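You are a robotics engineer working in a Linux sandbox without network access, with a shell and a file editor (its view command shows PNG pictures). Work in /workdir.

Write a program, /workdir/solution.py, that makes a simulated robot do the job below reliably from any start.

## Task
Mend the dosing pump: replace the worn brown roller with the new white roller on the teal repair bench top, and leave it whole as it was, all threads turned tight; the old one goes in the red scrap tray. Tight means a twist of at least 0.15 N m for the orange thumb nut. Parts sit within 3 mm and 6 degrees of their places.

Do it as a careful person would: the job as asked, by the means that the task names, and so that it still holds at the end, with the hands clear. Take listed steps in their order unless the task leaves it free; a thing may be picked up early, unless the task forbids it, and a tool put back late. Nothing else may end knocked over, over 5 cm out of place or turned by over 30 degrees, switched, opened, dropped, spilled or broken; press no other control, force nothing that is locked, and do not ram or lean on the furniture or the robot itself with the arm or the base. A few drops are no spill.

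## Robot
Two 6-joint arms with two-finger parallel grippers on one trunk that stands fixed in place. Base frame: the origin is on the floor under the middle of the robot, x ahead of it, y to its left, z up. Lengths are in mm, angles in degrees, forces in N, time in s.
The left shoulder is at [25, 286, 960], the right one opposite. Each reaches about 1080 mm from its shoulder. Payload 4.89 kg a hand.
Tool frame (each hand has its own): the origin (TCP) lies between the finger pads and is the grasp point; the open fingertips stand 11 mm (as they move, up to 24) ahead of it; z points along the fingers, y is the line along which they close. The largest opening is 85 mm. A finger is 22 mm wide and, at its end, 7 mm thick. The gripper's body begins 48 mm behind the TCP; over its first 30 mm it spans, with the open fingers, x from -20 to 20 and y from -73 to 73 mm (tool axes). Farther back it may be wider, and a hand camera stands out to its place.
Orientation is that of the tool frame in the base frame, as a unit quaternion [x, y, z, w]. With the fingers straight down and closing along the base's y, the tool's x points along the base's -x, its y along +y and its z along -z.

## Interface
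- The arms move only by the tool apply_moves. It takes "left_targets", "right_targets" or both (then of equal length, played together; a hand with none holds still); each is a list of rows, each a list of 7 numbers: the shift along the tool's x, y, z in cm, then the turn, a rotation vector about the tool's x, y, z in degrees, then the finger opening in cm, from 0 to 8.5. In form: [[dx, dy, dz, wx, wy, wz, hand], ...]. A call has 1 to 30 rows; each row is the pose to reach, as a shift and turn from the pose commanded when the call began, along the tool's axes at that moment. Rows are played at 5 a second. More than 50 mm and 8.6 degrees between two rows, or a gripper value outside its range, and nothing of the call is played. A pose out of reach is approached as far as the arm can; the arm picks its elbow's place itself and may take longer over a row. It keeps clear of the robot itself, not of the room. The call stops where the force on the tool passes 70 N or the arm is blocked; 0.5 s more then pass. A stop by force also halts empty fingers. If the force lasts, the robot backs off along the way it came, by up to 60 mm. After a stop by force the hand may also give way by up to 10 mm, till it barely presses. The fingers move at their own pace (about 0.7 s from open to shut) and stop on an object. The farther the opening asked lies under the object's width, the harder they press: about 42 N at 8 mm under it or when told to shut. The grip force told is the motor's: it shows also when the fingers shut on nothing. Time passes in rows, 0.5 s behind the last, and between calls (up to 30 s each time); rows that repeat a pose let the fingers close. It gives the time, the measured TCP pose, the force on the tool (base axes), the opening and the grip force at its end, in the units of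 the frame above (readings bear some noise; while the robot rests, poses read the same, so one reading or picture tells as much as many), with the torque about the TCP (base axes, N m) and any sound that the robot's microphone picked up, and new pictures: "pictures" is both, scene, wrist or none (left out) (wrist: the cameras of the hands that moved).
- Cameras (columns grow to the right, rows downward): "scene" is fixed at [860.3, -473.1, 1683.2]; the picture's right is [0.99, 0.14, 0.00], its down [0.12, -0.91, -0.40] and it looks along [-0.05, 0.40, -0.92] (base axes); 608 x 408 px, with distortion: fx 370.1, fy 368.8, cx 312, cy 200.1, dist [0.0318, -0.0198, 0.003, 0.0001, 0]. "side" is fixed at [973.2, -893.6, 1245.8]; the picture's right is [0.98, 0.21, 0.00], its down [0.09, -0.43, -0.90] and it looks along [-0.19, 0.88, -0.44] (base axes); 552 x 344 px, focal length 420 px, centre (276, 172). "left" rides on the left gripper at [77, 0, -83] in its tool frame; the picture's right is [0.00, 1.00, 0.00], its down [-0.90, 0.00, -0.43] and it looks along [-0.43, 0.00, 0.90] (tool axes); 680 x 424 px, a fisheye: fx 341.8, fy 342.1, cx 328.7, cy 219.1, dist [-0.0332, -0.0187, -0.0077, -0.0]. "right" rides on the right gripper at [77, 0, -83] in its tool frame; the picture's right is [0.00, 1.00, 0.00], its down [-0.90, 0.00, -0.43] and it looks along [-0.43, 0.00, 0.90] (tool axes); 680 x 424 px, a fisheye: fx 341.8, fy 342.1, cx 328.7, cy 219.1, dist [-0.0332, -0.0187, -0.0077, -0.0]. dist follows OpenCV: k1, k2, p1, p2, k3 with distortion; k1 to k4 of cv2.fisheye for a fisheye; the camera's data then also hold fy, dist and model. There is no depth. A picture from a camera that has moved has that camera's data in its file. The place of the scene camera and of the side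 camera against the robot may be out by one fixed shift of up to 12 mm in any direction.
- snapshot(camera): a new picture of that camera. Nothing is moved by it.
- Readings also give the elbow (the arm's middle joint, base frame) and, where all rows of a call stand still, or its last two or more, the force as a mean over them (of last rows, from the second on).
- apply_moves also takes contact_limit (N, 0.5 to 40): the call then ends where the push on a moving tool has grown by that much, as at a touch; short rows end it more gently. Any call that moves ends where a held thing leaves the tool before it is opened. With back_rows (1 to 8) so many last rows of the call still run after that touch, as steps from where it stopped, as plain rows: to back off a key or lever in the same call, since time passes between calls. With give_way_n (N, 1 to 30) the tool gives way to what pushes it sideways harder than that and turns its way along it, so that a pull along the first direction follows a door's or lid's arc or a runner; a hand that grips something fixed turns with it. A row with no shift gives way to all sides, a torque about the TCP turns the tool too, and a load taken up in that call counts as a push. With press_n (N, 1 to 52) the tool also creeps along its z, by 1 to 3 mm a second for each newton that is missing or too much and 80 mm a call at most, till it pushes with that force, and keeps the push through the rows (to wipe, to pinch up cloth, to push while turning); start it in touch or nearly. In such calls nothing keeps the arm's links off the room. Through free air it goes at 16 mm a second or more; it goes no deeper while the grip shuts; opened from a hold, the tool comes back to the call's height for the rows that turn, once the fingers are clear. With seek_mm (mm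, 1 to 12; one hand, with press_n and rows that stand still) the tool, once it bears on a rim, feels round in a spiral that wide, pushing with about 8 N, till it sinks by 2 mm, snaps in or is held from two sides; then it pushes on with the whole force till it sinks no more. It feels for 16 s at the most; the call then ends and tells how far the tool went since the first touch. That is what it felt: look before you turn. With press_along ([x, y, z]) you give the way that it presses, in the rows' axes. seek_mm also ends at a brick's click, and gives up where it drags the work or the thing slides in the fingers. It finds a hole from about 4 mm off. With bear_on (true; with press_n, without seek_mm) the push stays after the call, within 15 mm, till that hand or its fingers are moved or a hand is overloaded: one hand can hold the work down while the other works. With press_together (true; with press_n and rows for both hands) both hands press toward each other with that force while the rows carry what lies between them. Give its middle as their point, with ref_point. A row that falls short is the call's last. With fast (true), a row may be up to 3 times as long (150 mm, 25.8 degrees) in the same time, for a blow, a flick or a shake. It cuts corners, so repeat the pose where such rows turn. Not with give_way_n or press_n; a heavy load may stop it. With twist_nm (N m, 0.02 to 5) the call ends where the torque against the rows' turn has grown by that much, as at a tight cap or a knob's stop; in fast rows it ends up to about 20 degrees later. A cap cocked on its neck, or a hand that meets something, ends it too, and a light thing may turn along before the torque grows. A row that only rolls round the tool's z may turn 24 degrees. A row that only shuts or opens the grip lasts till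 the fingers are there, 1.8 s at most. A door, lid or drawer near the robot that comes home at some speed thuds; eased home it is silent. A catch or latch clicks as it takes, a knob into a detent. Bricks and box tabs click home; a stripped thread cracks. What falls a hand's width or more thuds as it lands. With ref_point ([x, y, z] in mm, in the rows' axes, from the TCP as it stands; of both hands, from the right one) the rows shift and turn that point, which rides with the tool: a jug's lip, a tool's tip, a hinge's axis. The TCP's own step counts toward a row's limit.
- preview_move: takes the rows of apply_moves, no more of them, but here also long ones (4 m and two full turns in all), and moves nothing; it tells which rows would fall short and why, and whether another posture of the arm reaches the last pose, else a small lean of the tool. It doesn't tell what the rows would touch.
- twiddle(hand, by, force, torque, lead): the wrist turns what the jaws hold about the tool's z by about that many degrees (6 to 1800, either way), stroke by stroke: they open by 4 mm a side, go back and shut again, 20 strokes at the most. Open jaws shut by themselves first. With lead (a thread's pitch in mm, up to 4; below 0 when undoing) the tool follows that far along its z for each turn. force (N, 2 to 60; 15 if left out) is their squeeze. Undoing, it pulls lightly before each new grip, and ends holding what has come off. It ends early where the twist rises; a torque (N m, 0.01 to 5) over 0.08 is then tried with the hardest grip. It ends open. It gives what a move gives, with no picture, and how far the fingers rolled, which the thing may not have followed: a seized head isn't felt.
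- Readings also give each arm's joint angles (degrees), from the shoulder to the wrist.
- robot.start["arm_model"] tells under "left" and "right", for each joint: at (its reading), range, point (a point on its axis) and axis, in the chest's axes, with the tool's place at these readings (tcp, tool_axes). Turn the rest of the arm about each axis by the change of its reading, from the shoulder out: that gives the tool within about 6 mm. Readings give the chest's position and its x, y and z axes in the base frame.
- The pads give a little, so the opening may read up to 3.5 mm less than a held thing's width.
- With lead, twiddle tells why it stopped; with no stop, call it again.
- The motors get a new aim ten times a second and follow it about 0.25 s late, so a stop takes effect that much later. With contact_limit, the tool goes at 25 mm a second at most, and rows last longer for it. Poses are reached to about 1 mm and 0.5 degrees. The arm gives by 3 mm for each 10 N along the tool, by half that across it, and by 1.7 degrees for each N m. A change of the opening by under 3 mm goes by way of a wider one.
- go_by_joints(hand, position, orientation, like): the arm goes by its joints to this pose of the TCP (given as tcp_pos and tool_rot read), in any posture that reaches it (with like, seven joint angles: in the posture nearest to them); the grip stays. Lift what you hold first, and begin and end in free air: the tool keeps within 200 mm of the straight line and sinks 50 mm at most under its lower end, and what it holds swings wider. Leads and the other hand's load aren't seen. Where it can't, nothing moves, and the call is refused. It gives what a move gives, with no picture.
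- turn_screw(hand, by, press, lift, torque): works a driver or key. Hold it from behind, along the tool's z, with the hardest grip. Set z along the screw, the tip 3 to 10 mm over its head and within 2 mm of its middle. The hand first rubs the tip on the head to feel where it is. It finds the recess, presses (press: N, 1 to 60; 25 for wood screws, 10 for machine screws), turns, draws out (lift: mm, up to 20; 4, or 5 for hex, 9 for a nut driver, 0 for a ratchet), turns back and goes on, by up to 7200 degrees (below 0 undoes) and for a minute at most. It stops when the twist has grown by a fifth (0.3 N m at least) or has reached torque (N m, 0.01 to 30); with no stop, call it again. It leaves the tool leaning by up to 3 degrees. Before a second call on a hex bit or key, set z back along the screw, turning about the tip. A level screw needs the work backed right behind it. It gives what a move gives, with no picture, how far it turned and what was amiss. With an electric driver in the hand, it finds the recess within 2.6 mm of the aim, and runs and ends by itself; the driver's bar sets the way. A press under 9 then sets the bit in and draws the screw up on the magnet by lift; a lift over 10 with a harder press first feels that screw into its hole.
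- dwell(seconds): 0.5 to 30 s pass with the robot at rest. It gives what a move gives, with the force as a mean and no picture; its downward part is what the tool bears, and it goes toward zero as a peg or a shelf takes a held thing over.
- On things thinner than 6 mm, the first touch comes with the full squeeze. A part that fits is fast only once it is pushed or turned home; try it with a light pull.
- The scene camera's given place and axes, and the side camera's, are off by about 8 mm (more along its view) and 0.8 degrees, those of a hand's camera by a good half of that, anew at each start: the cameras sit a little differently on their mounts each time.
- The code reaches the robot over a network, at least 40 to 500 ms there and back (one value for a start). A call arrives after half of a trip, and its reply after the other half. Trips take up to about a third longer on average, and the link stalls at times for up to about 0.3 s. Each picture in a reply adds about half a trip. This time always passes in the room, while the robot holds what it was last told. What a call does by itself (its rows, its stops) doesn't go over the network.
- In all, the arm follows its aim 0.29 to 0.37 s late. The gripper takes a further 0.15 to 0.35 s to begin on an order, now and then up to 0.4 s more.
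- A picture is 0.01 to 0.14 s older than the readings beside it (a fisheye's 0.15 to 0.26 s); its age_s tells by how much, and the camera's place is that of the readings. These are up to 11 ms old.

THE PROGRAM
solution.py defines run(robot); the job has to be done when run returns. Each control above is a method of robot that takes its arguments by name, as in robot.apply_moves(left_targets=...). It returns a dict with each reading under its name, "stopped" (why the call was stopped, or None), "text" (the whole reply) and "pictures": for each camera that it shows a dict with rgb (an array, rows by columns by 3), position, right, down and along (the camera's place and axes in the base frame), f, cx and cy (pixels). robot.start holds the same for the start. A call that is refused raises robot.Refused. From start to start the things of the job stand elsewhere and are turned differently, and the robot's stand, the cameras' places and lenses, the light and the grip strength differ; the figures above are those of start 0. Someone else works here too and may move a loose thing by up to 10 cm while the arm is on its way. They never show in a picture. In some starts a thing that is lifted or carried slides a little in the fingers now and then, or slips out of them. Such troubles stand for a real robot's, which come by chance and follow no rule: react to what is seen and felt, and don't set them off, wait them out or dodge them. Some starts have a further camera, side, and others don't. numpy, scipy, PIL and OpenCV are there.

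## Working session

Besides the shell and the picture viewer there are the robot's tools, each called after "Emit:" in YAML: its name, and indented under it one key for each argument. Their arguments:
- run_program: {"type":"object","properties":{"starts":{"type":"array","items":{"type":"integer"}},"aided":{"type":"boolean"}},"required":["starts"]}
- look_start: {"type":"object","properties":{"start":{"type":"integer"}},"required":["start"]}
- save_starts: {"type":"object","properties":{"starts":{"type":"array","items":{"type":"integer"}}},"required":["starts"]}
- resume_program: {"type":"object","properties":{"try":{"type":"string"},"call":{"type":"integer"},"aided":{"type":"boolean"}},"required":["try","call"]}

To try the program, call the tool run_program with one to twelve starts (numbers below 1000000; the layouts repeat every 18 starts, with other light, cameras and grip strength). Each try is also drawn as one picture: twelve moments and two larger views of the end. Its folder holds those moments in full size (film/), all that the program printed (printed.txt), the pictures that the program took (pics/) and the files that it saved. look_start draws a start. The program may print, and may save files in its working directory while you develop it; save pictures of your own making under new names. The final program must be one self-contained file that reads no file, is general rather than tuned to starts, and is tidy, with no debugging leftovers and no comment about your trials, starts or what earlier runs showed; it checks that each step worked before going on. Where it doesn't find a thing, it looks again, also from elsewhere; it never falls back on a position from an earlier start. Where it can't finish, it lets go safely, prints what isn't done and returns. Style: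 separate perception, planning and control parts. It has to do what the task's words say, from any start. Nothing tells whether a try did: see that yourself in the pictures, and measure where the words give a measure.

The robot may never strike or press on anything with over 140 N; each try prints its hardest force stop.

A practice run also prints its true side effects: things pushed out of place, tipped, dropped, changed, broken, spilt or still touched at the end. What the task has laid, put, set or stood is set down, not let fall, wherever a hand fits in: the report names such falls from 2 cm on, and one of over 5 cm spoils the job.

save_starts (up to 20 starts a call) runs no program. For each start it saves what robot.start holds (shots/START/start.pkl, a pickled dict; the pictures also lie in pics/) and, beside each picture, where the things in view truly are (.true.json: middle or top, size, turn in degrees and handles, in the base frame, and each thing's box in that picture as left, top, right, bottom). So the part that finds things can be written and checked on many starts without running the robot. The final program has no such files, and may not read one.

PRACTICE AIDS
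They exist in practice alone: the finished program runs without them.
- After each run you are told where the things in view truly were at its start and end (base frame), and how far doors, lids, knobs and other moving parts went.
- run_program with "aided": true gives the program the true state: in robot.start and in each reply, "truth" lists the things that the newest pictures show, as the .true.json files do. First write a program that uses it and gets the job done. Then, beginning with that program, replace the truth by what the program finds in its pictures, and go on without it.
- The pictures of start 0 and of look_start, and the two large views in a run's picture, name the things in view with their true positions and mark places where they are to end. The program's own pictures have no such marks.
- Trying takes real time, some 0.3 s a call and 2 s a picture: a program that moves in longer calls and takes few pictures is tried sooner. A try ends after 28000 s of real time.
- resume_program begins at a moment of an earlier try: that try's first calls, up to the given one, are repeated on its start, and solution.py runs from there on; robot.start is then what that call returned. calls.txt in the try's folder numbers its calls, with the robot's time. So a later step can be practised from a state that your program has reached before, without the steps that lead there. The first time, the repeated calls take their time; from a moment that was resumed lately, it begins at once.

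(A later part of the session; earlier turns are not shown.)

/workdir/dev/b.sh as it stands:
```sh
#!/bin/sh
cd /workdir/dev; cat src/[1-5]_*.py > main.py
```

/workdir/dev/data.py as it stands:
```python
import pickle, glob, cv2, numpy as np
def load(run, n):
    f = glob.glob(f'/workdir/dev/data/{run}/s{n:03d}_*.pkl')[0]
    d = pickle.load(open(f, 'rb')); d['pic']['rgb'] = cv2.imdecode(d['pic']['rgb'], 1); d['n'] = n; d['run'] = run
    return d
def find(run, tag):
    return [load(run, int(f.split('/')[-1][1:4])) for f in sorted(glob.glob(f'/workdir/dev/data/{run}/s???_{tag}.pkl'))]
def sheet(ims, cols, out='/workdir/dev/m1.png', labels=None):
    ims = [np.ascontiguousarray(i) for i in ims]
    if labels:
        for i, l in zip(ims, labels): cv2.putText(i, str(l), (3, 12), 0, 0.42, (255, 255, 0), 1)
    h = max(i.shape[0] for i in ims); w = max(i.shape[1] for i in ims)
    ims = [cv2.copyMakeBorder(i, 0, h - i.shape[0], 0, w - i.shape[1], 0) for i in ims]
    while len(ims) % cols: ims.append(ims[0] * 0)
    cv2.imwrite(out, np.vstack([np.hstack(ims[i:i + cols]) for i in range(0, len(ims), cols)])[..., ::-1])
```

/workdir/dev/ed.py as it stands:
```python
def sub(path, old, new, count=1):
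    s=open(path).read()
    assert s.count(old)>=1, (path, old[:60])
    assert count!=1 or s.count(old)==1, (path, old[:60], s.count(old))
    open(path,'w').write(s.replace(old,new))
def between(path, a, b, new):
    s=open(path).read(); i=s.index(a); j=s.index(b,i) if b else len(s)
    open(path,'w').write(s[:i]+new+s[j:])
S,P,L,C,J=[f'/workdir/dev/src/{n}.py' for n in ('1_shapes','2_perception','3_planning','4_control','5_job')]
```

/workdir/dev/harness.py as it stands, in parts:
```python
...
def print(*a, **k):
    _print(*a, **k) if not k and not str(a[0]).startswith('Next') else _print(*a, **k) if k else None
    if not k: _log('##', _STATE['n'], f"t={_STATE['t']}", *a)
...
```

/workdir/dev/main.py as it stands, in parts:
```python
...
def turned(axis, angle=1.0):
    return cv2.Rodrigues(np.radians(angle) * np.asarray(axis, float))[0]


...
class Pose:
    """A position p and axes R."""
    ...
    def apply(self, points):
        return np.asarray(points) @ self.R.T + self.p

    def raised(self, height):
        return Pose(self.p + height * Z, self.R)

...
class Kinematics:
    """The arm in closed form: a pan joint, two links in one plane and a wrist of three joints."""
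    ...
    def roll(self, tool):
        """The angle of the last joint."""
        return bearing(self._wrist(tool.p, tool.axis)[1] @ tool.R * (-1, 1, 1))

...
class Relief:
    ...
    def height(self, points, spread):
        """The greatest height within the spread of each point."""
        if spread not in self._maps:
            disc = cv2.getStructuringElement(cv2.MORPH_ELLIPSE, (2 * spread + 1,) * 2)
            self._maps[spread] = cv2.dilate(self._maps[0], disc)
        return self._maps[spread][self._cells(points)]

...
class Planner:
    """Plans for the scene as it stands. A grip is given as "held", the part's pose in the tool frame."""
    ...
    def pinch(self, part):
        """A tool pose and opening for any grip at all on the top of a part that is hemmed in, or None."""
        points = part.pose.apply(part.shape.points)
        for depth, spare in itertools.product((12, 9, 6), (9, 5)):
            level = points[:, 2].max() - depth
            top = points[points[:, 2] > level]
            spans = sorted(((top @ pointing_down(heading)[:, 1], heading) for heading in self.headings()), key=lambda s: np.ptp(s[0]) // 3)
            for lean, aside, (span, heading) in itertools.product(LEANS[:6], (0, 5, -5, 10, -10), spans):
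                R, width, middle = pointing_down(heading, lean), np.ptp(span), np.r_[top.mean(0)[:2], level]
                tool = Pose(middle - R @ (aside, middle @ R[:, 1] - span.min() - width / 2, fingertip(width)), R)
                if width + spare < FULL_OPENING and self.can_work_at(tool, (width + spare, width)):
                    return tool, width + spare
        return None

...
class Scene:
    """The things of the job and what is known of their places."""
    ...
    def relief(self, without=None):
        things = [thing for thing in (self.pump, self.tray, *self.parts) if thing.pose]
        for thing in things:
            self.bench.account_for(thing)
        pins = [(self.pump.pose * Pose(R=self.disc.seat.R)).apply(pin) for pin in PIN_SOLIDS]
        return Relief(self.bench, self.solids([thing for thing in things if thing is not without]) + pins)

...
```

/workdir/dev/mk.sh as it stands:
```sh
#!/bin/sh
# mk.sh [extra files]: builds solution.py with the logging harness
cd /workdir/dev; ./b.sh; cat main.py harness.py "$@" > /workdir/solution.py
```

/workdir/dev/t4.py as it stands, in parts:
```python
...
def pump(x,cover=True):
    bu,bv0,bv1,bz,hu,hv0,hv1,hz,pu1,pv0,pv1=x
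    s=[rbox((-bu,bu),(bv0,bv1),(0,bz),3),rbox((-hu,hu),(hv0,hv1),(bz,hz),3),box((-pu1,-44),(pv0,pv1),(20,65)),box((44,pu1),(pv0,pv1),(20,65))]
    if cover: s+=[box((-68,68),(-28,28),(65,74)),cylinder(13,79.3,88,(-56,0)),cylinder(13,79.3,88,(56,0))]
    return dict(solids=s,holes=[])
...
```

```bash
cd /workdir/dev; ./mk.sh inject.py; (python fake.py 8 "[(2,100,180),(8,30,0),(11,30,180)]" 2>&1 | tail -30 > f8.log) > /dev/null 2>&1 &
```

```text
(no output)
```

Emit:
run_program:
  starts: [30,31,32,33]
  aided: true

```text
start 30: the program ran to its end; ended at 1168 s after 495 calls; force stops 0; side effects: none; picture: runs/013_start30/film.png
truly, at the start (base frame, mm): white roller middle [649.0, 2.0, 753.0], turned -112.0 degrees; white roller middle [904.0, -156.0, 786.0], turned -45.0 degrees; white roller middle [881.0, -132.0, 786.0], turned -45.0 degrees; blue rotor disc middle [886.0, -151.0, 809.0], turned -45.0 degrees; clear pump cover middle [886.0, -151.0, 810.0], turned -45.0 degrees; orange thumb nut middle [846.0, -111.0, 822.0], turned -45.0 degrees; orange thumb nut middle [926.0, -190.0, 822.0], turned -45.0 degrees; worn brown roller middle [873.0, -164.0, 786.0], turned -45.0 degrees; scrap top [1056.0, -278.0, 744.0], turned -45.0 degrees
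truly, at the end (base frame, mm): white roller middle [873.0, -164.0, 786.0], turned -102.0 degrees; white roller middle [904.0, -156.0, 786.0], turned -45.0 degrees; white roller middle [881.0, -133.0, 786.0], turned -45.0 degrees; blue rotor disc middle [886.0, -150.0, 809.0], turned -45.0 degrees; clear pump cover middle [886.0, -151.0, 810.0], turned -45.0 degrees; orange thumb nut middle [846.0, -111.0, 822.0], turned -34.0 degrees; orange thumb nut middle [926.0, -190.0, 822.0], turned 113.0 degrees; worn brown roller middle [1044.0, -283.0, 757.0], turned 76.0 degrees; scrap top [1056.0, -278.0, 744.0], turned -45.0 degrees; dosing pump middle [902.0, -134.0, 783.0], turned -45.0 degrees
cal [-0.87, 2.7, 3.97, -0.19, 0.56, -0.08] [886.11, -150.41, 739.37] -45.13 0.25
INJECTED drop of left thumb nut at [-77.8, -14.4, 97.3] width 0.2
Trying again: the left thumb nut slipped out of the fingers.
INJECTED slide of rotor disc [-2.4, 0.0, -1.5, 0.0, -3.1, 0.0]
INJECTED drop of worn roller at [-0.6, -19.1, 53.9] width 0.0
Trying again: the worn roller slipped out of the fingers.
INJECTED drop of white roller at [-276.0, -60.0, 21.9] width 0.0
Trying again: the white roller slipped out of the fingers.
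INJECTED drop of rotor disc at [-114.6, -125.2, 25.3] width 0.0
Trying again: the rotor disc slipped out of the fingers.
INJECTED drop of cover at [8.6, -131.7, 43.0] width 0.1
Trying again: the cover slipped out of the fingers.
INJECTED slide of left thumb nut [1.9, 0.0, -3.2, 0.0, -11.3, 0.0]
INJECTED drop of right thumb nut at [112.7, -103.5, 40.5] width 0.2
Trying again: the right thumb nut slipped out of the fingers.
The pump is mended.
calls 495 pics 77 sim 1168.2 wall 2041 cpu 112

start 31: the program ran to its end; ended at 1164 s after 557 calls; force stops 0; side effects: none; picture: runs/013_start31/film.png
truly, at the start (base frame, mm): white roller middle [744.0, -100.0, 753.0], turned 100.0 degrees; white roller middle [881.0, -132.0, 786.0], turned -45.0 degrees; blue rotor disc middle [886.0, -151.0, 809.0], turned -45.0 degrees; clear pump cover middle [886.0, -151.0, 810.0], turned -45.0 degrees; orange thumb nut middle [846.0, -111.0, 822.0], turned -45.0 degrees; orange thumb nut middle [926.0, -190.0, 822.0], turned -45.0 degrees; worn brown roller middle [873.0, -164.0, 786.0], turned -45.0 degrees; scrap top [1056.0, -278.0, 744.0], turned -45.0 degrees
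truly, at the end (base frame, mm): white roller middle [871.0, -165.0, 786.0], turned 94.0 degrees; white roller middle [881.0, -133.0, 786.0], turned -45.0 degrees; blue rotor disc middle [886.0, -150.0, 809.0], turned -45.0 degrees; clear pump cover middle [886.0, -152.0, 810.0], turned -45.0 degrees; orange thumb nut middle [846.0, -111.0, 822.0], turned -97.0 degrees; orange thumb nut middle [925.0, -191.0, 822.0], turned 90.0 degrees; worn brown roller middle [1060.0, -282.0, 754.0], turned -82.0 degrees; scrap top [1056.0, -278.0, 744.0], turned -45.0 degrees; dosing pump middle [902.0, -135.0, 783.0], turned -45.0 degrees
cal [0.16, 1.81, -6.78, -0.29, -0.03, 0.17] [885.76, -151.2, 739.51] -45.09 0.28
INJECTED drop of left thumb nut at [-81.0, -2.6, 98.1] width 0.1
Trying again: the left thumb nut slipped out of the fingers.
INJECTED drop of right thumb nut at [79.3, -42.7, 85.2] width 0.0
Trying again: the right thumb nut slipped out of the fingers.
INJECTED drop of cover at [0.6, 0.3, 100.6] width 0.0
Trying again: the cover slipped out of the fingers.
INJECTED drop of rotor disc at [0.2, 0.2, 79.4] width 0.0
Trying again: the rotor disc slipped out of the fingers.
INJECTED drop of worn roller at [43.2, -9.1, 99.9] width 0.0
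Trying again: the worn roller slipped out of the fingers.
Trying again: the worn roller slipped out of the fingers.
INJECTED slide of white roller [-1.4, 0.0, -1.9, 0.0, -5.8, 0.0]
INJECTED drop of rotor disc at [-103.5, -113.8, 42.8] width 0.1
Trying again: the rotor disc slipped out of the fingers.
INJECTED drop of cover at [11.2, -132.6, 41.7] width 0.0
Trying again: the cover slipped out of the fingers.
INJECTED drop of left thumb nut at [-99.0, 11.2, 55.2] width 0.0
Trying again: the left thumb nut slipped out of the fingers.
The pump is mended.
calls 557 pics 91 sim 1163.5 wall 2085 cpu 150

start 32: the program ran to its end; ended at 1080 s after 551 calls; force stops 0; side effects: none; picture: runs/013_start32/film.png
truly, at the start (base frame, mm): white roller middle [832.0, -8.0, 753.0], turned -170.0 degrees; white roller middle [881.0, -132.0, 786.0], turned -45.0 degrees; blue rotor disc middle [886.0, -151.0, 809.0], turned -45.0 degrees; clear pump cover middle [886.0, -151.0, 810.0], turned -45.0 degrees; orange thumb nut middle [846.0, -111.0, 822.0], turned -45.0 degrees; orange thumb nut middle [926.0, -190.0, 822.0], turned -45.0 degrees; worn brown roller middle [873.0, -164.0, 786.0], turned -45.0 degrees; scrap top [1056.0, -278.0, 744.0], turned -45.0 degrees
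truly, at the end (base frame, mm): white roller middle [873.0, -164.0, 786.0], turned -175.0 degrees; white roller middle [881.0, -132.0, 786.0], turned -45.0 degrees; blue rotor disc middle [886.0, -150.0, 809.0], turned -45.0 degrees; clear pump cover middle [885.0, -150.0, 810.0], turned -45.0 degrees; orange thumb nut middle [846.0, -111.0, 822.0], turned 106.0 degrees; orange thumb nut middle [925.0, -190.0, 822.0], turned 114.0 degrees; worn brown roller middle [1045.0, -281.0, 757.0], turned 72.0 degrees; scrap top [1056.0, -278.0, 744.0], turned -45.0 degrees; dosing pump middle [903.0, -134.0, 783.0], turned -45.0 degrees
cal [0.86, 0.64, 6.66, -0.11, 0.21, 0.05] [886.11, -150.82, 739.63] -44.98 0.3
INJECTED drop of left thumb nut at [-68.9, -7.7, 101.1] width 0.0
Trying again: the left thumb nut slipped out of the fingers.
INJECTED drop of right thumb nut at [59.1, -5.5, 101.4] width 0.2
Trying again: the right thumb nut slipped out of the fingers.
INJECTED drop of cover at [10.7, -125.2, 47.4] width 0.2
Trying again: the cover slipped out of the fingers.
INJECTED drop of rotor disc at [-5.3, -7.2, 91.1] width 0.0
Trying again: the rotor disc slipped out of the fingers.
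INJECTED drop of worn roller at [0.3, -18.6, 51.1] width 0.1
Trying again: the worn roller slipped out of the fingers.
Trying again: the white roller was not where it had been.
INJECTED drop of rotor disc at [-115.4, -124.7, 25.7] width 0.1
Trying again: the rotor disc slipped out of the fingers.
INJECTED drop of cover at [-0.2, -7.3, 109.4] width 0.0
Trying again: the cover slipped out of the fingers.
INJECTED drop of left thumb nut at [-312.6, 4.1, 50.4] width 0.0
Trying again: the left thumb nut slipped out of the fingers.
INJECTED drop of right thumb nut at [112.7, -103.2, 40.7] width 0.0
Trying again: the right thumb nut slipped out of the fingers.
The pump is mended.
calls 551 pics 91 sim 1080.2 wall 1945 cpu 129

start 33: the program ran to its end; ended at 524 s after 219 calls; force stops 0; side effects: none; picture: runs/013_start33/film.png
truly, at the start (base frame, mm): white roller middle [805.0, -26.0, 753.0], turned -133.0 degrees; white roller middle [881.0, -203.0, 786.0], turned -45.0 degrees; blue rotor disc middle [886.0, -221.0, 809.0], turned -45.0 degrees; clear pump cover middle [886.0, -222.0, 810.0], turned -45.0 degrees; orange thumb nut middle [846.0, -182.0, 822.0], turned -45.0 degrees; orange thumb nut middle [926.0, -261.0, 822.0], turned -45.0 degrees; worn brown roller middle [873.0, -235.0, 786.0], turned -45.0 degrees; scrap top [960.0, -351.0, 744.0], turned 48.0 degrees; leaflet middle [991.0, 79.0, 873.0], turned -30.0 degrees; dosing pump middle [903.0, -205.0, 783.0], turned -45.0 degrees
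truly, at the end (base frame, mm): white roller middle [805.0, -26.0, 753.0], turned -133.0 degrees; white roller middle [904.0, -226.0, 786.0], turned -45.0 degrees; white roller middle [882.0, -203.0, 786.0], turned -45.0 degrees; blue rotor disc middle [717.0, -230.0, 750.0], turned 22.0 degrees; clear pump cover middle [766.0, -327.0, 744.0], turned -135.0 degrees; orange thumb nut middle [760.0, -182.0, 752.0], turned -94.0 degrees; orange thumb nut middle [835.0, -364.0, 747.0], turned 153.0 degrees; worn brown roller middle [868.0, -259.0, 778.0], turned 92.0 degrees; scrap top [960.0, -351.0, 744.0], turned 48.0 degrees; dosing pump middle [903.0, -205.0, 783.0], turned -45.0 degrees; red scrap tray middle [960.0, -351.0, 753.0], turned 48.0 degrees
cal [-1.84, 7.47, -1.13, -0.26, -0.37, -0.24] [886.33, -221.2, 739.61] -44.88 0.3
INJECTED drop of left thumb nut at [-70.6, -10.0, 100.6] width 0.0
Trying again: the left thumb nut slipped out of the fingers.
INJECTED drop of right thumb nut at [65.9, -35.9, 90.5] width 0.1
Trying again: the right thumb nut slipped out of the fingers.
INJECTED drop of cover at [0.8, 0.3, 79.3] width 0.1
Trying again: the cover slipped out of the fingers.
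INJECTED drop of rotor disc at [-17.7, -20.5, 102.2] width 0.1
Trying again: the rotor disc slipped out of the fingers.
INJECTED drop of worn roller at [11.6, -21.3, 86.4] width 0.1
Trying again: the worn roller slipped out of the fingers.
Not done: "put the worn roller in the scrap tray" and the steps after it, because there is no way to grip the worn roller.
calls 219 pics 34 sim 523.4 wall 860 cpu 67
```

```bash
cd /workdir/dev; grep -v Next f8.log | uniq -c; for r in 30 31 32 33; do mkdir -p data/r13_$r; cp ../runs/013_start$r/*.pkl ../runs/013_start$r/log.txt data/r13_$r/; done; grep -A40 'INJECTED drop of worn' ../runs/013_start33/log.txt | grep -v 'apply\|dwell' | cut -c1-200;  python summ.py ../runs/013_* | grep -v '##' | cut -c1-500; grep -h '< recognise\|< pinch\|> park' ../runs/013_start3[012]/log.txt | cut -c1-90 | grep -v '1\.0\]) cpu\|park $' | grep -v '> park$' | head -70
```

```text
      1    ** dropped nut [107. -51.  14.] 180
      1 Trying again: the right thumb nut slipped out of the fingers.
      1    ** dropped cover [  27. -159.    0.] 0
      1 Trying again: the cover slipped out of the fingers.
      1    ** dropped nut [ 96. -52.  14.] 180
      1 Trying again: the right thumb nut slipped out of the fingers.
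      1 The pump is mended.
      1 == 8 (True, [1, 1, 1, 1, 1, 1]) {} sim 718 calls 443 pics 64 seeks 0 cpu 159
## 210 t=498.0 INJECTED drop of worn roller at [11.6, -21.3, 86.4] width 0.1
## 210 t=498.0 Trying again: the worn roller slipped out of the fingers.
  > search worn roller
213 snapshot right
      ~  | pump [886.2, -221.1, 739.6] -44.88 bias [-0.89, -0.36, -1.43]
216 snapshot right
  > recognise worn roller 
    match (12, 34.621009826660156) 0.92
    match (12, 34.621009826660156) 0.95
  < recognise ([854.9, -259.5, 776.1], [1.0, 0.03, 0.0]) cpu 1.6
  > grasp worn roller 
  < grasp None cpu 0.5
  > grasp worn roller 
  < grasp None cpu 0.5
  > grasp worn roller 
  < grasp None cpu 0.5
  > grasp worn roller 
  < grasp None cpu 0.5
  > pinch worn roller
  < pinch None cpu 3.2
## 216 t=508.9 Not done: "put the worn roller in the scrap tray" and the steps after it, because there is no way to grip the worn roller.
      ~ worn roller err [0.0, -0.1, -1.9] yaw -0.0 tilt 90.0/90 | pump [886.2, -221.1, 739.6] -44.88 bias [-0.92, -0.07, -1.45]
== ../runs/013_start30
 held off: []
 seeks 0 insert [-0.2, 0.1, 0.5, 0.3, 0.3] slid 0
 tight [['0.21', '0.21', '0.35'], ['0.18', '0.34']]
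 stroke F [1.3 3.6 5.2] min match [0.8, 0.88, 0.9, 0.91, 0.95]
== ../runs/013_start31
 held off: ['white roller [0.3, -0.3, 1.5] y-0.0 t5.8/0', 'white roller [-0.8, -1.7, 1.0] y0.0 t2.5/0', 'white roller [-1.5, -0.9, 0.9] y0.0 t0.3/2', 'rotor disc [-1.3, -0.8, -0.8] y0.6 t0.0/0']
 seeks 1 insert [1.3, 0.4, 0.4, 0.7, 0.4] slid 1
 tight [['0.17', '0.29', '0.37'], ['0.1', '0.15', '0.3', '0.41']]
 stroke F [1.1 3.9 4.7] min match [0.0, 0.7, 0.7, 0.72, 0.77]
   228 t=490.1 apply (27, [16.82, -2.68, -3.8, 13.04, -26.05, 1 ... d in row 24 (right hand): the held thing left the tool; the commanded pose is now the measured one heard: thud
== ../runs/013_start32
 held off: []
 seeks 2 insert [0.1, -0.1, 0.5, 0.4, 0.4] slid 0
 tight [['0.13', '0.16', '0.25', '0.44'], ['0.2', '0.35']]
 stroke F [1.3 4.1 4.7] min match [0.0, 0.82, 0.88, 0.88, 0.9]
== ../runs/013_start33
 held off: []
 seeks 0 insert [] slid 0
 tight []
 stroke F [2.5 4.1 5.5] min match [0.92, 0.95, 0.96, 0.96, 0.97]
  > park 90
  < recognise ([748.9, -73.6, 752.4], [-0.73, -0.68, 0.0]) cpu 3.5
  > park 0
  < recognise None cpu 1.1
  < recognise ([781.1, -181.9, 749.3], [-0.82, 0.57, 0.0]) cpu 1.5
  < recognise ([781.7, -181.9, 741.7], [-0.7, 0.43, 0.57]) cpu 1.3
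  < recognise None cpu 0.1
  < recognise None cpu 0.1
  < recognise ([753.6, -348.4, 749.4], [0.83, 0.56, 0.0]) cpu 1.2
  < recognise ([753.9, -348.5, 749.4], [0.83, 0.56, 0.0]) cpu 1.6
  > park 90
  < recognise ([822.9, -327.9, 752.5], [-0.97, -0.23, 0.0]) cpu 2.4
  > park 0
  < recognise None cpu 0.1
  < recognise ([663.2, 84.3, 752.6], [0.43, 0.9, 0.0]) cpu 3.6
  < recognise ([916.3, -202.6, 827.3], [-0.35, -0.94, -0.0]) cpu 3.8
  > park 20
  < recognise ([659.6, -36.0, 752.6], [-0.68, -0.73, 0.0]) cpu 3.8
  < recognise ([659.8, -36.7, 752.6], [-0.69, -0.72, -0.0]) cpu 3.5
  > park 0
```

```bash
cd /workdir/dev; grep -B14 -A60 '^228 ' ../runs/013_start31/log.txt | grep -v 'dwell\|match\|~' | cut -c1-200 | head -60; python - <<'E'
from data import *
ims=[];lab=[]
for run,n in (('r13_33',213),('r13_33',216)):
    r=load(run,n); ims.append(cv2.resize(r['pic']['rgb'][::-1,::-1][40:400,130:560],None,fx=1.8,fy=1.8,interpolation=cv2.INTER_CUBIC)); lab.append(f'{run} {n}')
sheet(ims,2,labels=lab)
E
```

```text
219 t=472.9 apply (27, [-0.24, -0.05, 1.81, -0.05, -0.17, -178.21, 3.55])  -> [772.9, -176.3, 802.6] J7 -139.7 w 36.0 F [-0.5, -0.5, 0.4] T [0.0, -0.01, -0.01] 
220 t=474.1 apply (2, [-0.01, -0.02, 0.02, 0.14, 0.08, 0.01, 3.55])  -> [773.0, -176.3, 802.9] J7 -139.6 w 36.0 F [-0.4, -0.2, -0.4] T [0.01, -0.05, 0.03] 
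222 snapshot right
  > confirm worn roller 
  < confirm True cpu 0.1
223 t=477.4 apply (4, [-0.17, -0.03, 1.94, 0.0, 0.0, 0.0, 3.55]) {'contact_limit': 6} -> [771.5, -175.2, 782.7] J7 -139.5 w 36.0 F [0.5, 0.2, 1.3] T [0.0, 0.0, -0.03] 
224 t=478.5 apply (2, [0.02, -0.01, 0.52, 0.0, 0.0, 0.0, 3.55]) {'contact_limit': 6} -> [771.6, -175.3, 778.1] J7 -139.5 w 36.0 F [-0.7, 0.5, -0.4] T [0.0, 0.0, 0.03] 
225 t=479.7 apply (2, [0.0, -0.01, 0.36, 0.0, 0.0, 0.0, 3.55]) {'contact_limit': 6} -> [771.4, -174.7, 773.8] J7 -139.4 w 36.0 F [-0.7, -0.5, 0.4] T [0.0, 0.02, 0.0] 
226 t=481.1 apply (1, [0.0, 0.0, 0.0, 0.0, 0.0, 0.0, 0.0])  -> [771.4, -174.7, 773.8] J7 -139.4 w 18.6 F [-0.6, 0.1, -0.5] T [0.03, 0.01, 0.01] 
  > lift 37
227 t=483.8 apply (10, [0.02, 0.0, -3.7, 0.0, 0.0, 0.0, 0.0]) {'contact_limit': 8} -> [771.5, -174.8, 811.7] J7 -139.4 w 18.6 F [-0.7, -0.7, -0.7] T [0.01, -0.02, 0.01] 
228 t=490.1 apply (27, [16.82, -2.68, -3.8, 13.04, -26.05, 164.05, 0.0])  -> [898.0, -228.2, 856.2] J7 -10.8 w 0.2 F [0.6, -0.2, 0.5] T [-0.03, -0.03, 0.01] STOP stopped in row 24 (right hand): the he
## 228 t=490.1 Trying again: the worn roller slipped out of the fingers.
  > search worn roller
229 t=494.5 apply (9, [0.16, 0.45, -0.42, 2.62, 16.2, -31.72, 8.5])  -> [894.4, -224.7, 859.5] J7 -41.1 w 85.1 F [0.3, 0.5, -0.1] T [0.02, -0.01, -0.01] 
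231 snapshot right
232 t=500.0 apply (13, [0.01, -0.0, -0.07, 0.29, -0.33, 75.21, 8.5])  -> [894.8, -224.5, 860.0] J7 34.4 w 85.1 F [0.6, -0.1, -0.3] T [-0.02, 0.03, -0.02] 
234 snapshot right
  > recognise worn roller 
  < recognise None cpu 0.1
235 snapshot scene
236 t=507.4 apply (13, [4.45, 5.93, -0.06, -0.23, -0.09, -75.05, 8.5])  -> [885.6, -151.2, 859.9] J7 -35.7 w 85.1 F [-1.1, 0.2, 1.8] T [-0.01, 0.01, 0.04] 
238 snapshot right
239 t=512.7 apply (13, [-0.06, 0.01, -0.03, -0.21, 0.18, 74.85, 8.5])  -> [886.2, -150.9, 861.0] J7 39.1 w 85.1 F [0.5, -1.3, -0.6] T [-0.02, -0.03, 0.02] 
241 snapshot right
  > recognise worn roller 
  < recognise None cpu 0.1
242 t=519.1 apply (14, [4.46, -16.41, 4.07, 0.05, -0.11, -74.83, 8.5])  -> [766.2, -270.1, 819.8] J7 -43.7 w 85.1 F [-0.5, 0.0, -0.3] T [-0.03, 0.0, -0.02] 
244 snapshot right
245 t=524.4 apply (13, [0.08, -0.02, -0.04, -0.12, 0.03, 75.0, 8.5])  -> [765.5, -271.0, 820.4] J7 31.3 w 85.1 F [0.2, -0.2, -0.2] T [0.0, -0.01, 0.0] 
247 snapshot right
  > recognise worn roller 
  < recognise ([753.6, -348.4, 749.4], [0.83, 0.56, 0.0]) cpu 1.2
248 t=531.4 apply (14, [-3.42, -6.06, 0.03, -0.09, 0.23, -75.05, 8.5])  -> [764.8, -341.2, 819.9] J7 -49.4 w 85.1 F [-0.2, 0.0, -0.8] T [0.0, 0.02, 0.0] 
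250 snapshot right
251 t=536.7 apply (13, [-0.02, 0.04, -0.03, 0.32, -0.21, 74.85, 8.5])  -> [765.0, -340.9, 819.8] J7 25.5 w 85.1 F [-0.1, 1.1, 0.1] T [-0.01, 0.02, -0.02] 
253 snapshot right
  > recognise worn roller 
  < recognise ([753.9, -348.5, 749.4], [0.83, 0.56, 0.0]) cpu 1.6
  > grasp worn roller 
  < grasp ([771.2, -336.8, 768.8], [-0.31, -0.21, -0.93], 35.5) cpu 10.7
  > take worn roller [771.2, -336.8, 768.8] 35.5
254 t=557.1 apply (23, [-0.34, 0.71, 2.22, 21.9, -14.02, 114.06, 3.55])  -> [771.1, -336.0, 797.5] J7 147.9 w 35.1 F [-0.4, -0.4, 0.3] T [0.03, 0.01, -0.03] 
256 snapshot right
  > confirm worn roller 
  < confirm False cpu 0.1
257 t=560.3 apply (4, [0.73, 0.02, 1.76, 0.0, 0.0, 0.0, 3.55]) {'contact_limit': 6} -> [771.2, -336.5, 777.9] J7 147.8 w 35.1 F [-0.1, 0.8, 0.0] T [-0.01, 0.0, 0.03] 
258 t=561.5 apply (2, [0.23, -0.01, 0.47, 0.0, 0.0, 0.0, 3.55]) {'contact_limit': 6} -> [771.6, -336.3, 773.8] J7 147.8 w 35.1 F [0.9, -0.3, -0.2] T [-0.01, 0.0, -0.01] 
259 t=562.9 apply (3, [0.14, -0.02, 0.38, 0.0, 0.0, 0.0, 3.55]) {'contact_limit': 6} -> [771.3, -336.1, 769.8] J7 147.8 w 35.1 F [-0.6, 0.3, 0.1] T [-0.02, 0.01, -0.02] 
```

View /workdir/dev/m1.png

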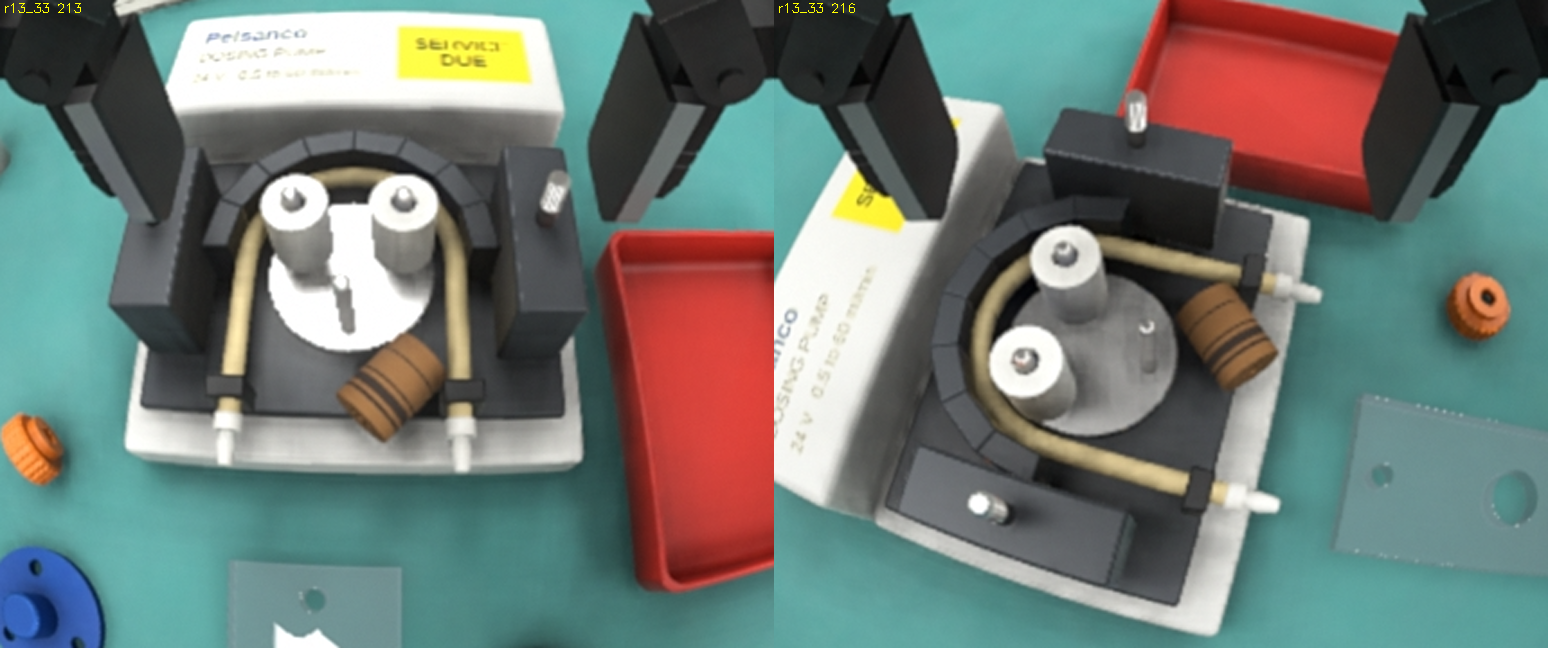

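```bash
cd /workdir/dev; cat > w7.py <<'E'
from main import *
import pickle,time,sys
kin=Kinematics(pickle.load(open('/workdir/shots/0/start.pkl','rb')),'right')
def scene():
    sc=Scene(Pose([886,-151,740],turned(Z,-45))); sc.bench.bare[:]=True; sc.tray.pose=Pose([1056,-278,740],turned(Z,-45)); return sc
def off(*parts):
    for p in parts: p.pose,p.mounted=None,False
rng=np.random.default_rng(0)
def trial(sc,part,xr,yr,z,tilts,n):
    off(part); rel=sc.relief(); pl=Planner(kin,rel,sc.pump.pose); out=[]; t0=time.time()
    while len(out)<n:
        tilt=rng.choice(tilts); spin=rng.uniform(0,360); R=turned(Z,spin)@turned(Y,tilt); xy=np.r_[rng.uniform(*xr),rng.uniform(*yr),0]
        p=sc.pump.pose*Pose(xy-R@part.shape.middle,R); q=p.apply(part.shape.points); p=p.raised(740+z-q[:,2].min()); q=p.apply(part.shape.points)
        q=np.vstack([q,(q+q.mean(0))/2,(q+q[::-1])/2,(q+np.roll(q,40,0))/2])
        if (q[:,2]-rel.height(q,1)).min()<-1.5: continue
        part.pose=p; g=pl.pinch(part); out.append(g is not None)
        if g is None: print('   none',np.round(xy[:2]),tilt,round(spin%180))
    print(part.name,xr,yr,z,np.mean(out),round(time.time()-t0))
sc=scene(); off(*sc.nuts,sc.cover,sc.disc)
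if sys.argv[1]=='a':
    trial(sc,sc.rollers[0],(-20,20),(-48,-34),28,[90,90,0],25)
    trial(sc,sc.rollers[0],(-20,20),(-24,0),33,[90,0],10)
else:
    sc=scene(); off(*sc.nuts)
    trial(sc,sc.nuts[0],(-66,66),(-48,-38),28,[0,90,180],20)
    trial(sc,sc.nuts[0],(-100,-80),(-60,60),0,[0,90,180],12)
    trial(sc,sc.nuts[0],(-70,70),(-85,-68),0,[0,90,180],12)
    trial(sc,sc.nuts[0],(-66,66),(34,50),28,[0,90,180],8)
E
python - <<'E'
from ed import *
sub(L,"(0, 5, -5, 10, -10), spans","(0, 5, -5, 10, -10, 14, -14), spans")
E
./b.sh; python w7.py a > f0.log & python w7.py b > f8.log; wait; cat f0.log f8.log
```

```text
roller (-20, 20) (-48, -34) 28 1.0 5
   none [  7. -11.] 90 170
   none [ 4. -8.] 90 139
roller (-20, 20) (-24, 0) 33 0.8 18
   none [  9. -45.] 0 129
   none [  3. -43.] 180 70
   none [ -2. -44.] 180 101
left thumb nut (-66, 66) (-48, -38) 28 0.85 23
left thumb nut (-100, -80) (-60, 60) 0 1.0 0
left thumb nut (-70, 70) (-85, -68) 0 1.0 1
left thumb nut (-66, 66) (34, 50) 28 1.0 13
```

```bash
cd /workdir/dev; ./b.sh; awk 'length>120{print FILENAME":"FNR": "$0}' src/*.py; python - <<'E'
import ast,re
src=open('main.py').read(); t=ast.parse(src)
names=set()
for n in ast.walk(t):
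    if isinstance(n,(ast.FunctionDef,ast.ClassDef)): names.add(n.name)
    if isinstance(n,ast.Name) and isinstance(n.ctx,ast.Store): names.add(n.id)
    if isinstance(n,ast.Attribute) and isinstance(n.ctx,ast.Store): names.add(n.attr)
    if isinstance(n,ast.arg): names.add(n.arg)
print([n for n in names if len(re.findall(r'\b'+n+r'\b',src))<2])
for f in ast.walk(t):
    if isinstance(f,ast.FunctionDef):
        st={n.id for n in ast.walk(f) if isinstance(n,ast.Name) and isinstance(n.ctx,ast.Store)}|{a.arg for a in f.args.args}; ld={n.id for n in ast.walk(f) if isinstance(n,ast.Name) and isinstance(n.ctx,ast.Load)}
        if st-ld-{'_'}: print(f.name,st-ld)
E
```

```text
src/1_shapes.py:199:                      *both_sides(block((27.5, 35), (-68, 0), (0, 49))), *both_sides(block((26, 37), (-50, -41), (0, 51))),
src/1_shapes.py:228: HAND_BODY = np.vstack([block((-20, 20), (-73, 73), (-48, -48), step=14), block((55, 100), (-22, 22), (-110, -65), step=20),
src/1_shapes.py:229:                        *[cylinder(radius, z, z, corners=18) for radius, z in ((48, -80), (50, -130), (58, -185), (60, -240))]])
src/2_perception.py:13:     """A picture with its camera. For a hand camera, mount corrects its place and opening tells where the fingers are."""
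src/2_perception.py:45:             flat = np.c_[x * gain + 2 * p1 * x * y + p2 * (r2 + 2 * x * x), y * gain + p1 * (r2 + 2 * y * y) + 2 * p2 * x * y]
src/2_perception.py:95:             return ((hue - low) % 360 <= high - low) & (saturation >= colour.saturation) & (brightness >= colour.brightness)
src/2_perception.py:113:         rows, columns = (index[:30000] for index in np.nonzero(region & ~ndimage.binary_erosion(region, border_value=1)))
src/2_perception.py:221:     return max((fit(shape, guess, views, moves, gates) for guess in guesses), key=lambda pose: support(shape, pose, views))
src/2_perception.py:239:         miss = sum(min((length(pixel - view.pixels(pose.apply(point))[0]) for pixel, _ in view.blobs(view.mask(colour))),
src/2_perception.py:246:     return fit(PUMP, best, [view], np.vstack([LEVEL_MOVES, [*30 * sight, 0, 0, 0]]), gates=(15 * view.scale(best.p), 3, 2))
src/2_perception.py:270:     """Pixels of patches with the shape's colour and size outside the known solids, those most alone on the bench first."""
src/2_perception.py:279:         if 0.2 < patch.sum() / (size[0] * size[1] * scale ** 2) < 3.5 and ndimage.distance_transform_edt(patch).max() > 0.2 * size[1] * scale:
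src/2_perception.py:302:         pose = best_fit(shape, [pose * Pose(R=turned(Z, spin)) for spin in range(0, 120, 20)], views, FREE_MOVES, (8, 3))
src/2_perception.py:314:     moves = np.array([[*x, 0, 0, 0], [*2 * z, 0, 0, 0], [*0.3 * y, 0, 0, 0], [0, 0, 0, *2 * y], [0, 0, 0, *2 * pose.axis]])
src/3_planning.py:145:         steps = max(length((goal.p - start.p)[:2]) / stride, (abs(rolls[1] - rolls[0]) + angle_between(start.axis, goal.axis)) / 7)
src/3_planning.py:146:         poses = [self.kinematics.with_roll(start.p + share * (goal.p - start.p), unit(start.axis + share * (goal.axis - start.axis)),
src/3_planning.py:196:             spans = sorted(((top @ pointing_down(heading)[:, 1], heading) for heading in self.headings()), key=lambda s: np.ptp(s[0]) // 3)
src/3_planning.py:226:         """The tool pose that has the held part on its seat in the pump, or None. A nut leaves the wrist a full stroke."""
src/3_planning.py:359:         guesses = [Pose(label - R @ LABEL, R) for label in labels[:4] for R in (turned(Z, a) @ old.R for a in range(0, 360, 20))]
src/3_planning.py:393:         return height > -30 and (height < 115 if self.over_pump(point, 30) else height < 40 and self.bench.near_bare(point))
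src/4_control.py:9: PARKING = {'left thumb nut': (-130, -40, 0), 'right thumb nut': (105, -110, 0), 'cover': (0, -140, 0), 'rotor disc': (-125, -125, 0)}
src/4_control.py:12: CALIBRATION_VIEWS = ((0, 22, 0, 0), (0, 0, -45, 0), (90, 0, 0, 30), (90, -30, -15, 0), (-90, -30, -15, 0), (-90, 0, 0, -30),
src/4_control.py:34:         self._reading = Pose(reply[f'{self.side}_tcp_pos'], Rotation.from_quat(reply[f'{self.side}_tool_rot']).as_matrix())
src/4_control.py:77:         """Rolls about the tool's z through the pivot, advancing along a thread of that pitch. True if it was stopped."""
src/4_control.py:79:         return self._play([Pose(pivot - turned(Z, a) @ pivot + pitch * a / 360 * Z, turned(Z, a)) for a in angles], **options)
src/4_control.py:154:         """Follows the pump in that view, and returns how far it has moved. Raises Setback if it had to be found again."""
src/4_control.py:185:         first, rough = next(((view, pose) for view in self.first_views() for pose in [spot_pump(view)] if pose), (None, None))
src/4_control.py:191:         high, near = next(((view, pose) for view in self.overview(rough.p + 50 * Z) for pose in [spot_pump(view)] if pose), (None, None))
src/4_control.py:211:         found = [view.at_height(pixel, pump.p[2] + 13) for view in (first, high) for pixel in scene.sightings(scene.new_roller, view)]
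src/4_control.py:217:         return [pump.apply(turned(Z, angle) @ X * radius + 10 * Z) for radius in (170, 330) for angle in (-90, -150, -30, 180, 0)]
src/4_control.py:226:         """Where to look for a part: where it was last, where the fixed camera shows something like it, then all round."""
src/4_control.py:254:         """Presses on a part's seat with the fingertips, either side of what stands up through it. None if it is empty."""
src/4_control.py:258:         tool = Pose(top + fingertip(opening) * Z, pointing_down(pump.yaw + 90 if shape is COVER else bearing(pump.p - top)))
src/4_control.py:418:         self.persist(part, attempt, lambda: not self.scene.over_pump(part.pose.apply(part.shape.middle), part.shape.width / 2))
src/4_control.py:477:             if not any(scene.in_tray(view.at_height(pixel, scene.bench.level + 15)) for pixel in scene.sightings(part, view)):
['__mul__', 'run']
blobs {'self', '_'}
confirm {'self'}
lose_track {'self'}
retried {'self', '_'}
start_thread {'nut'}
```

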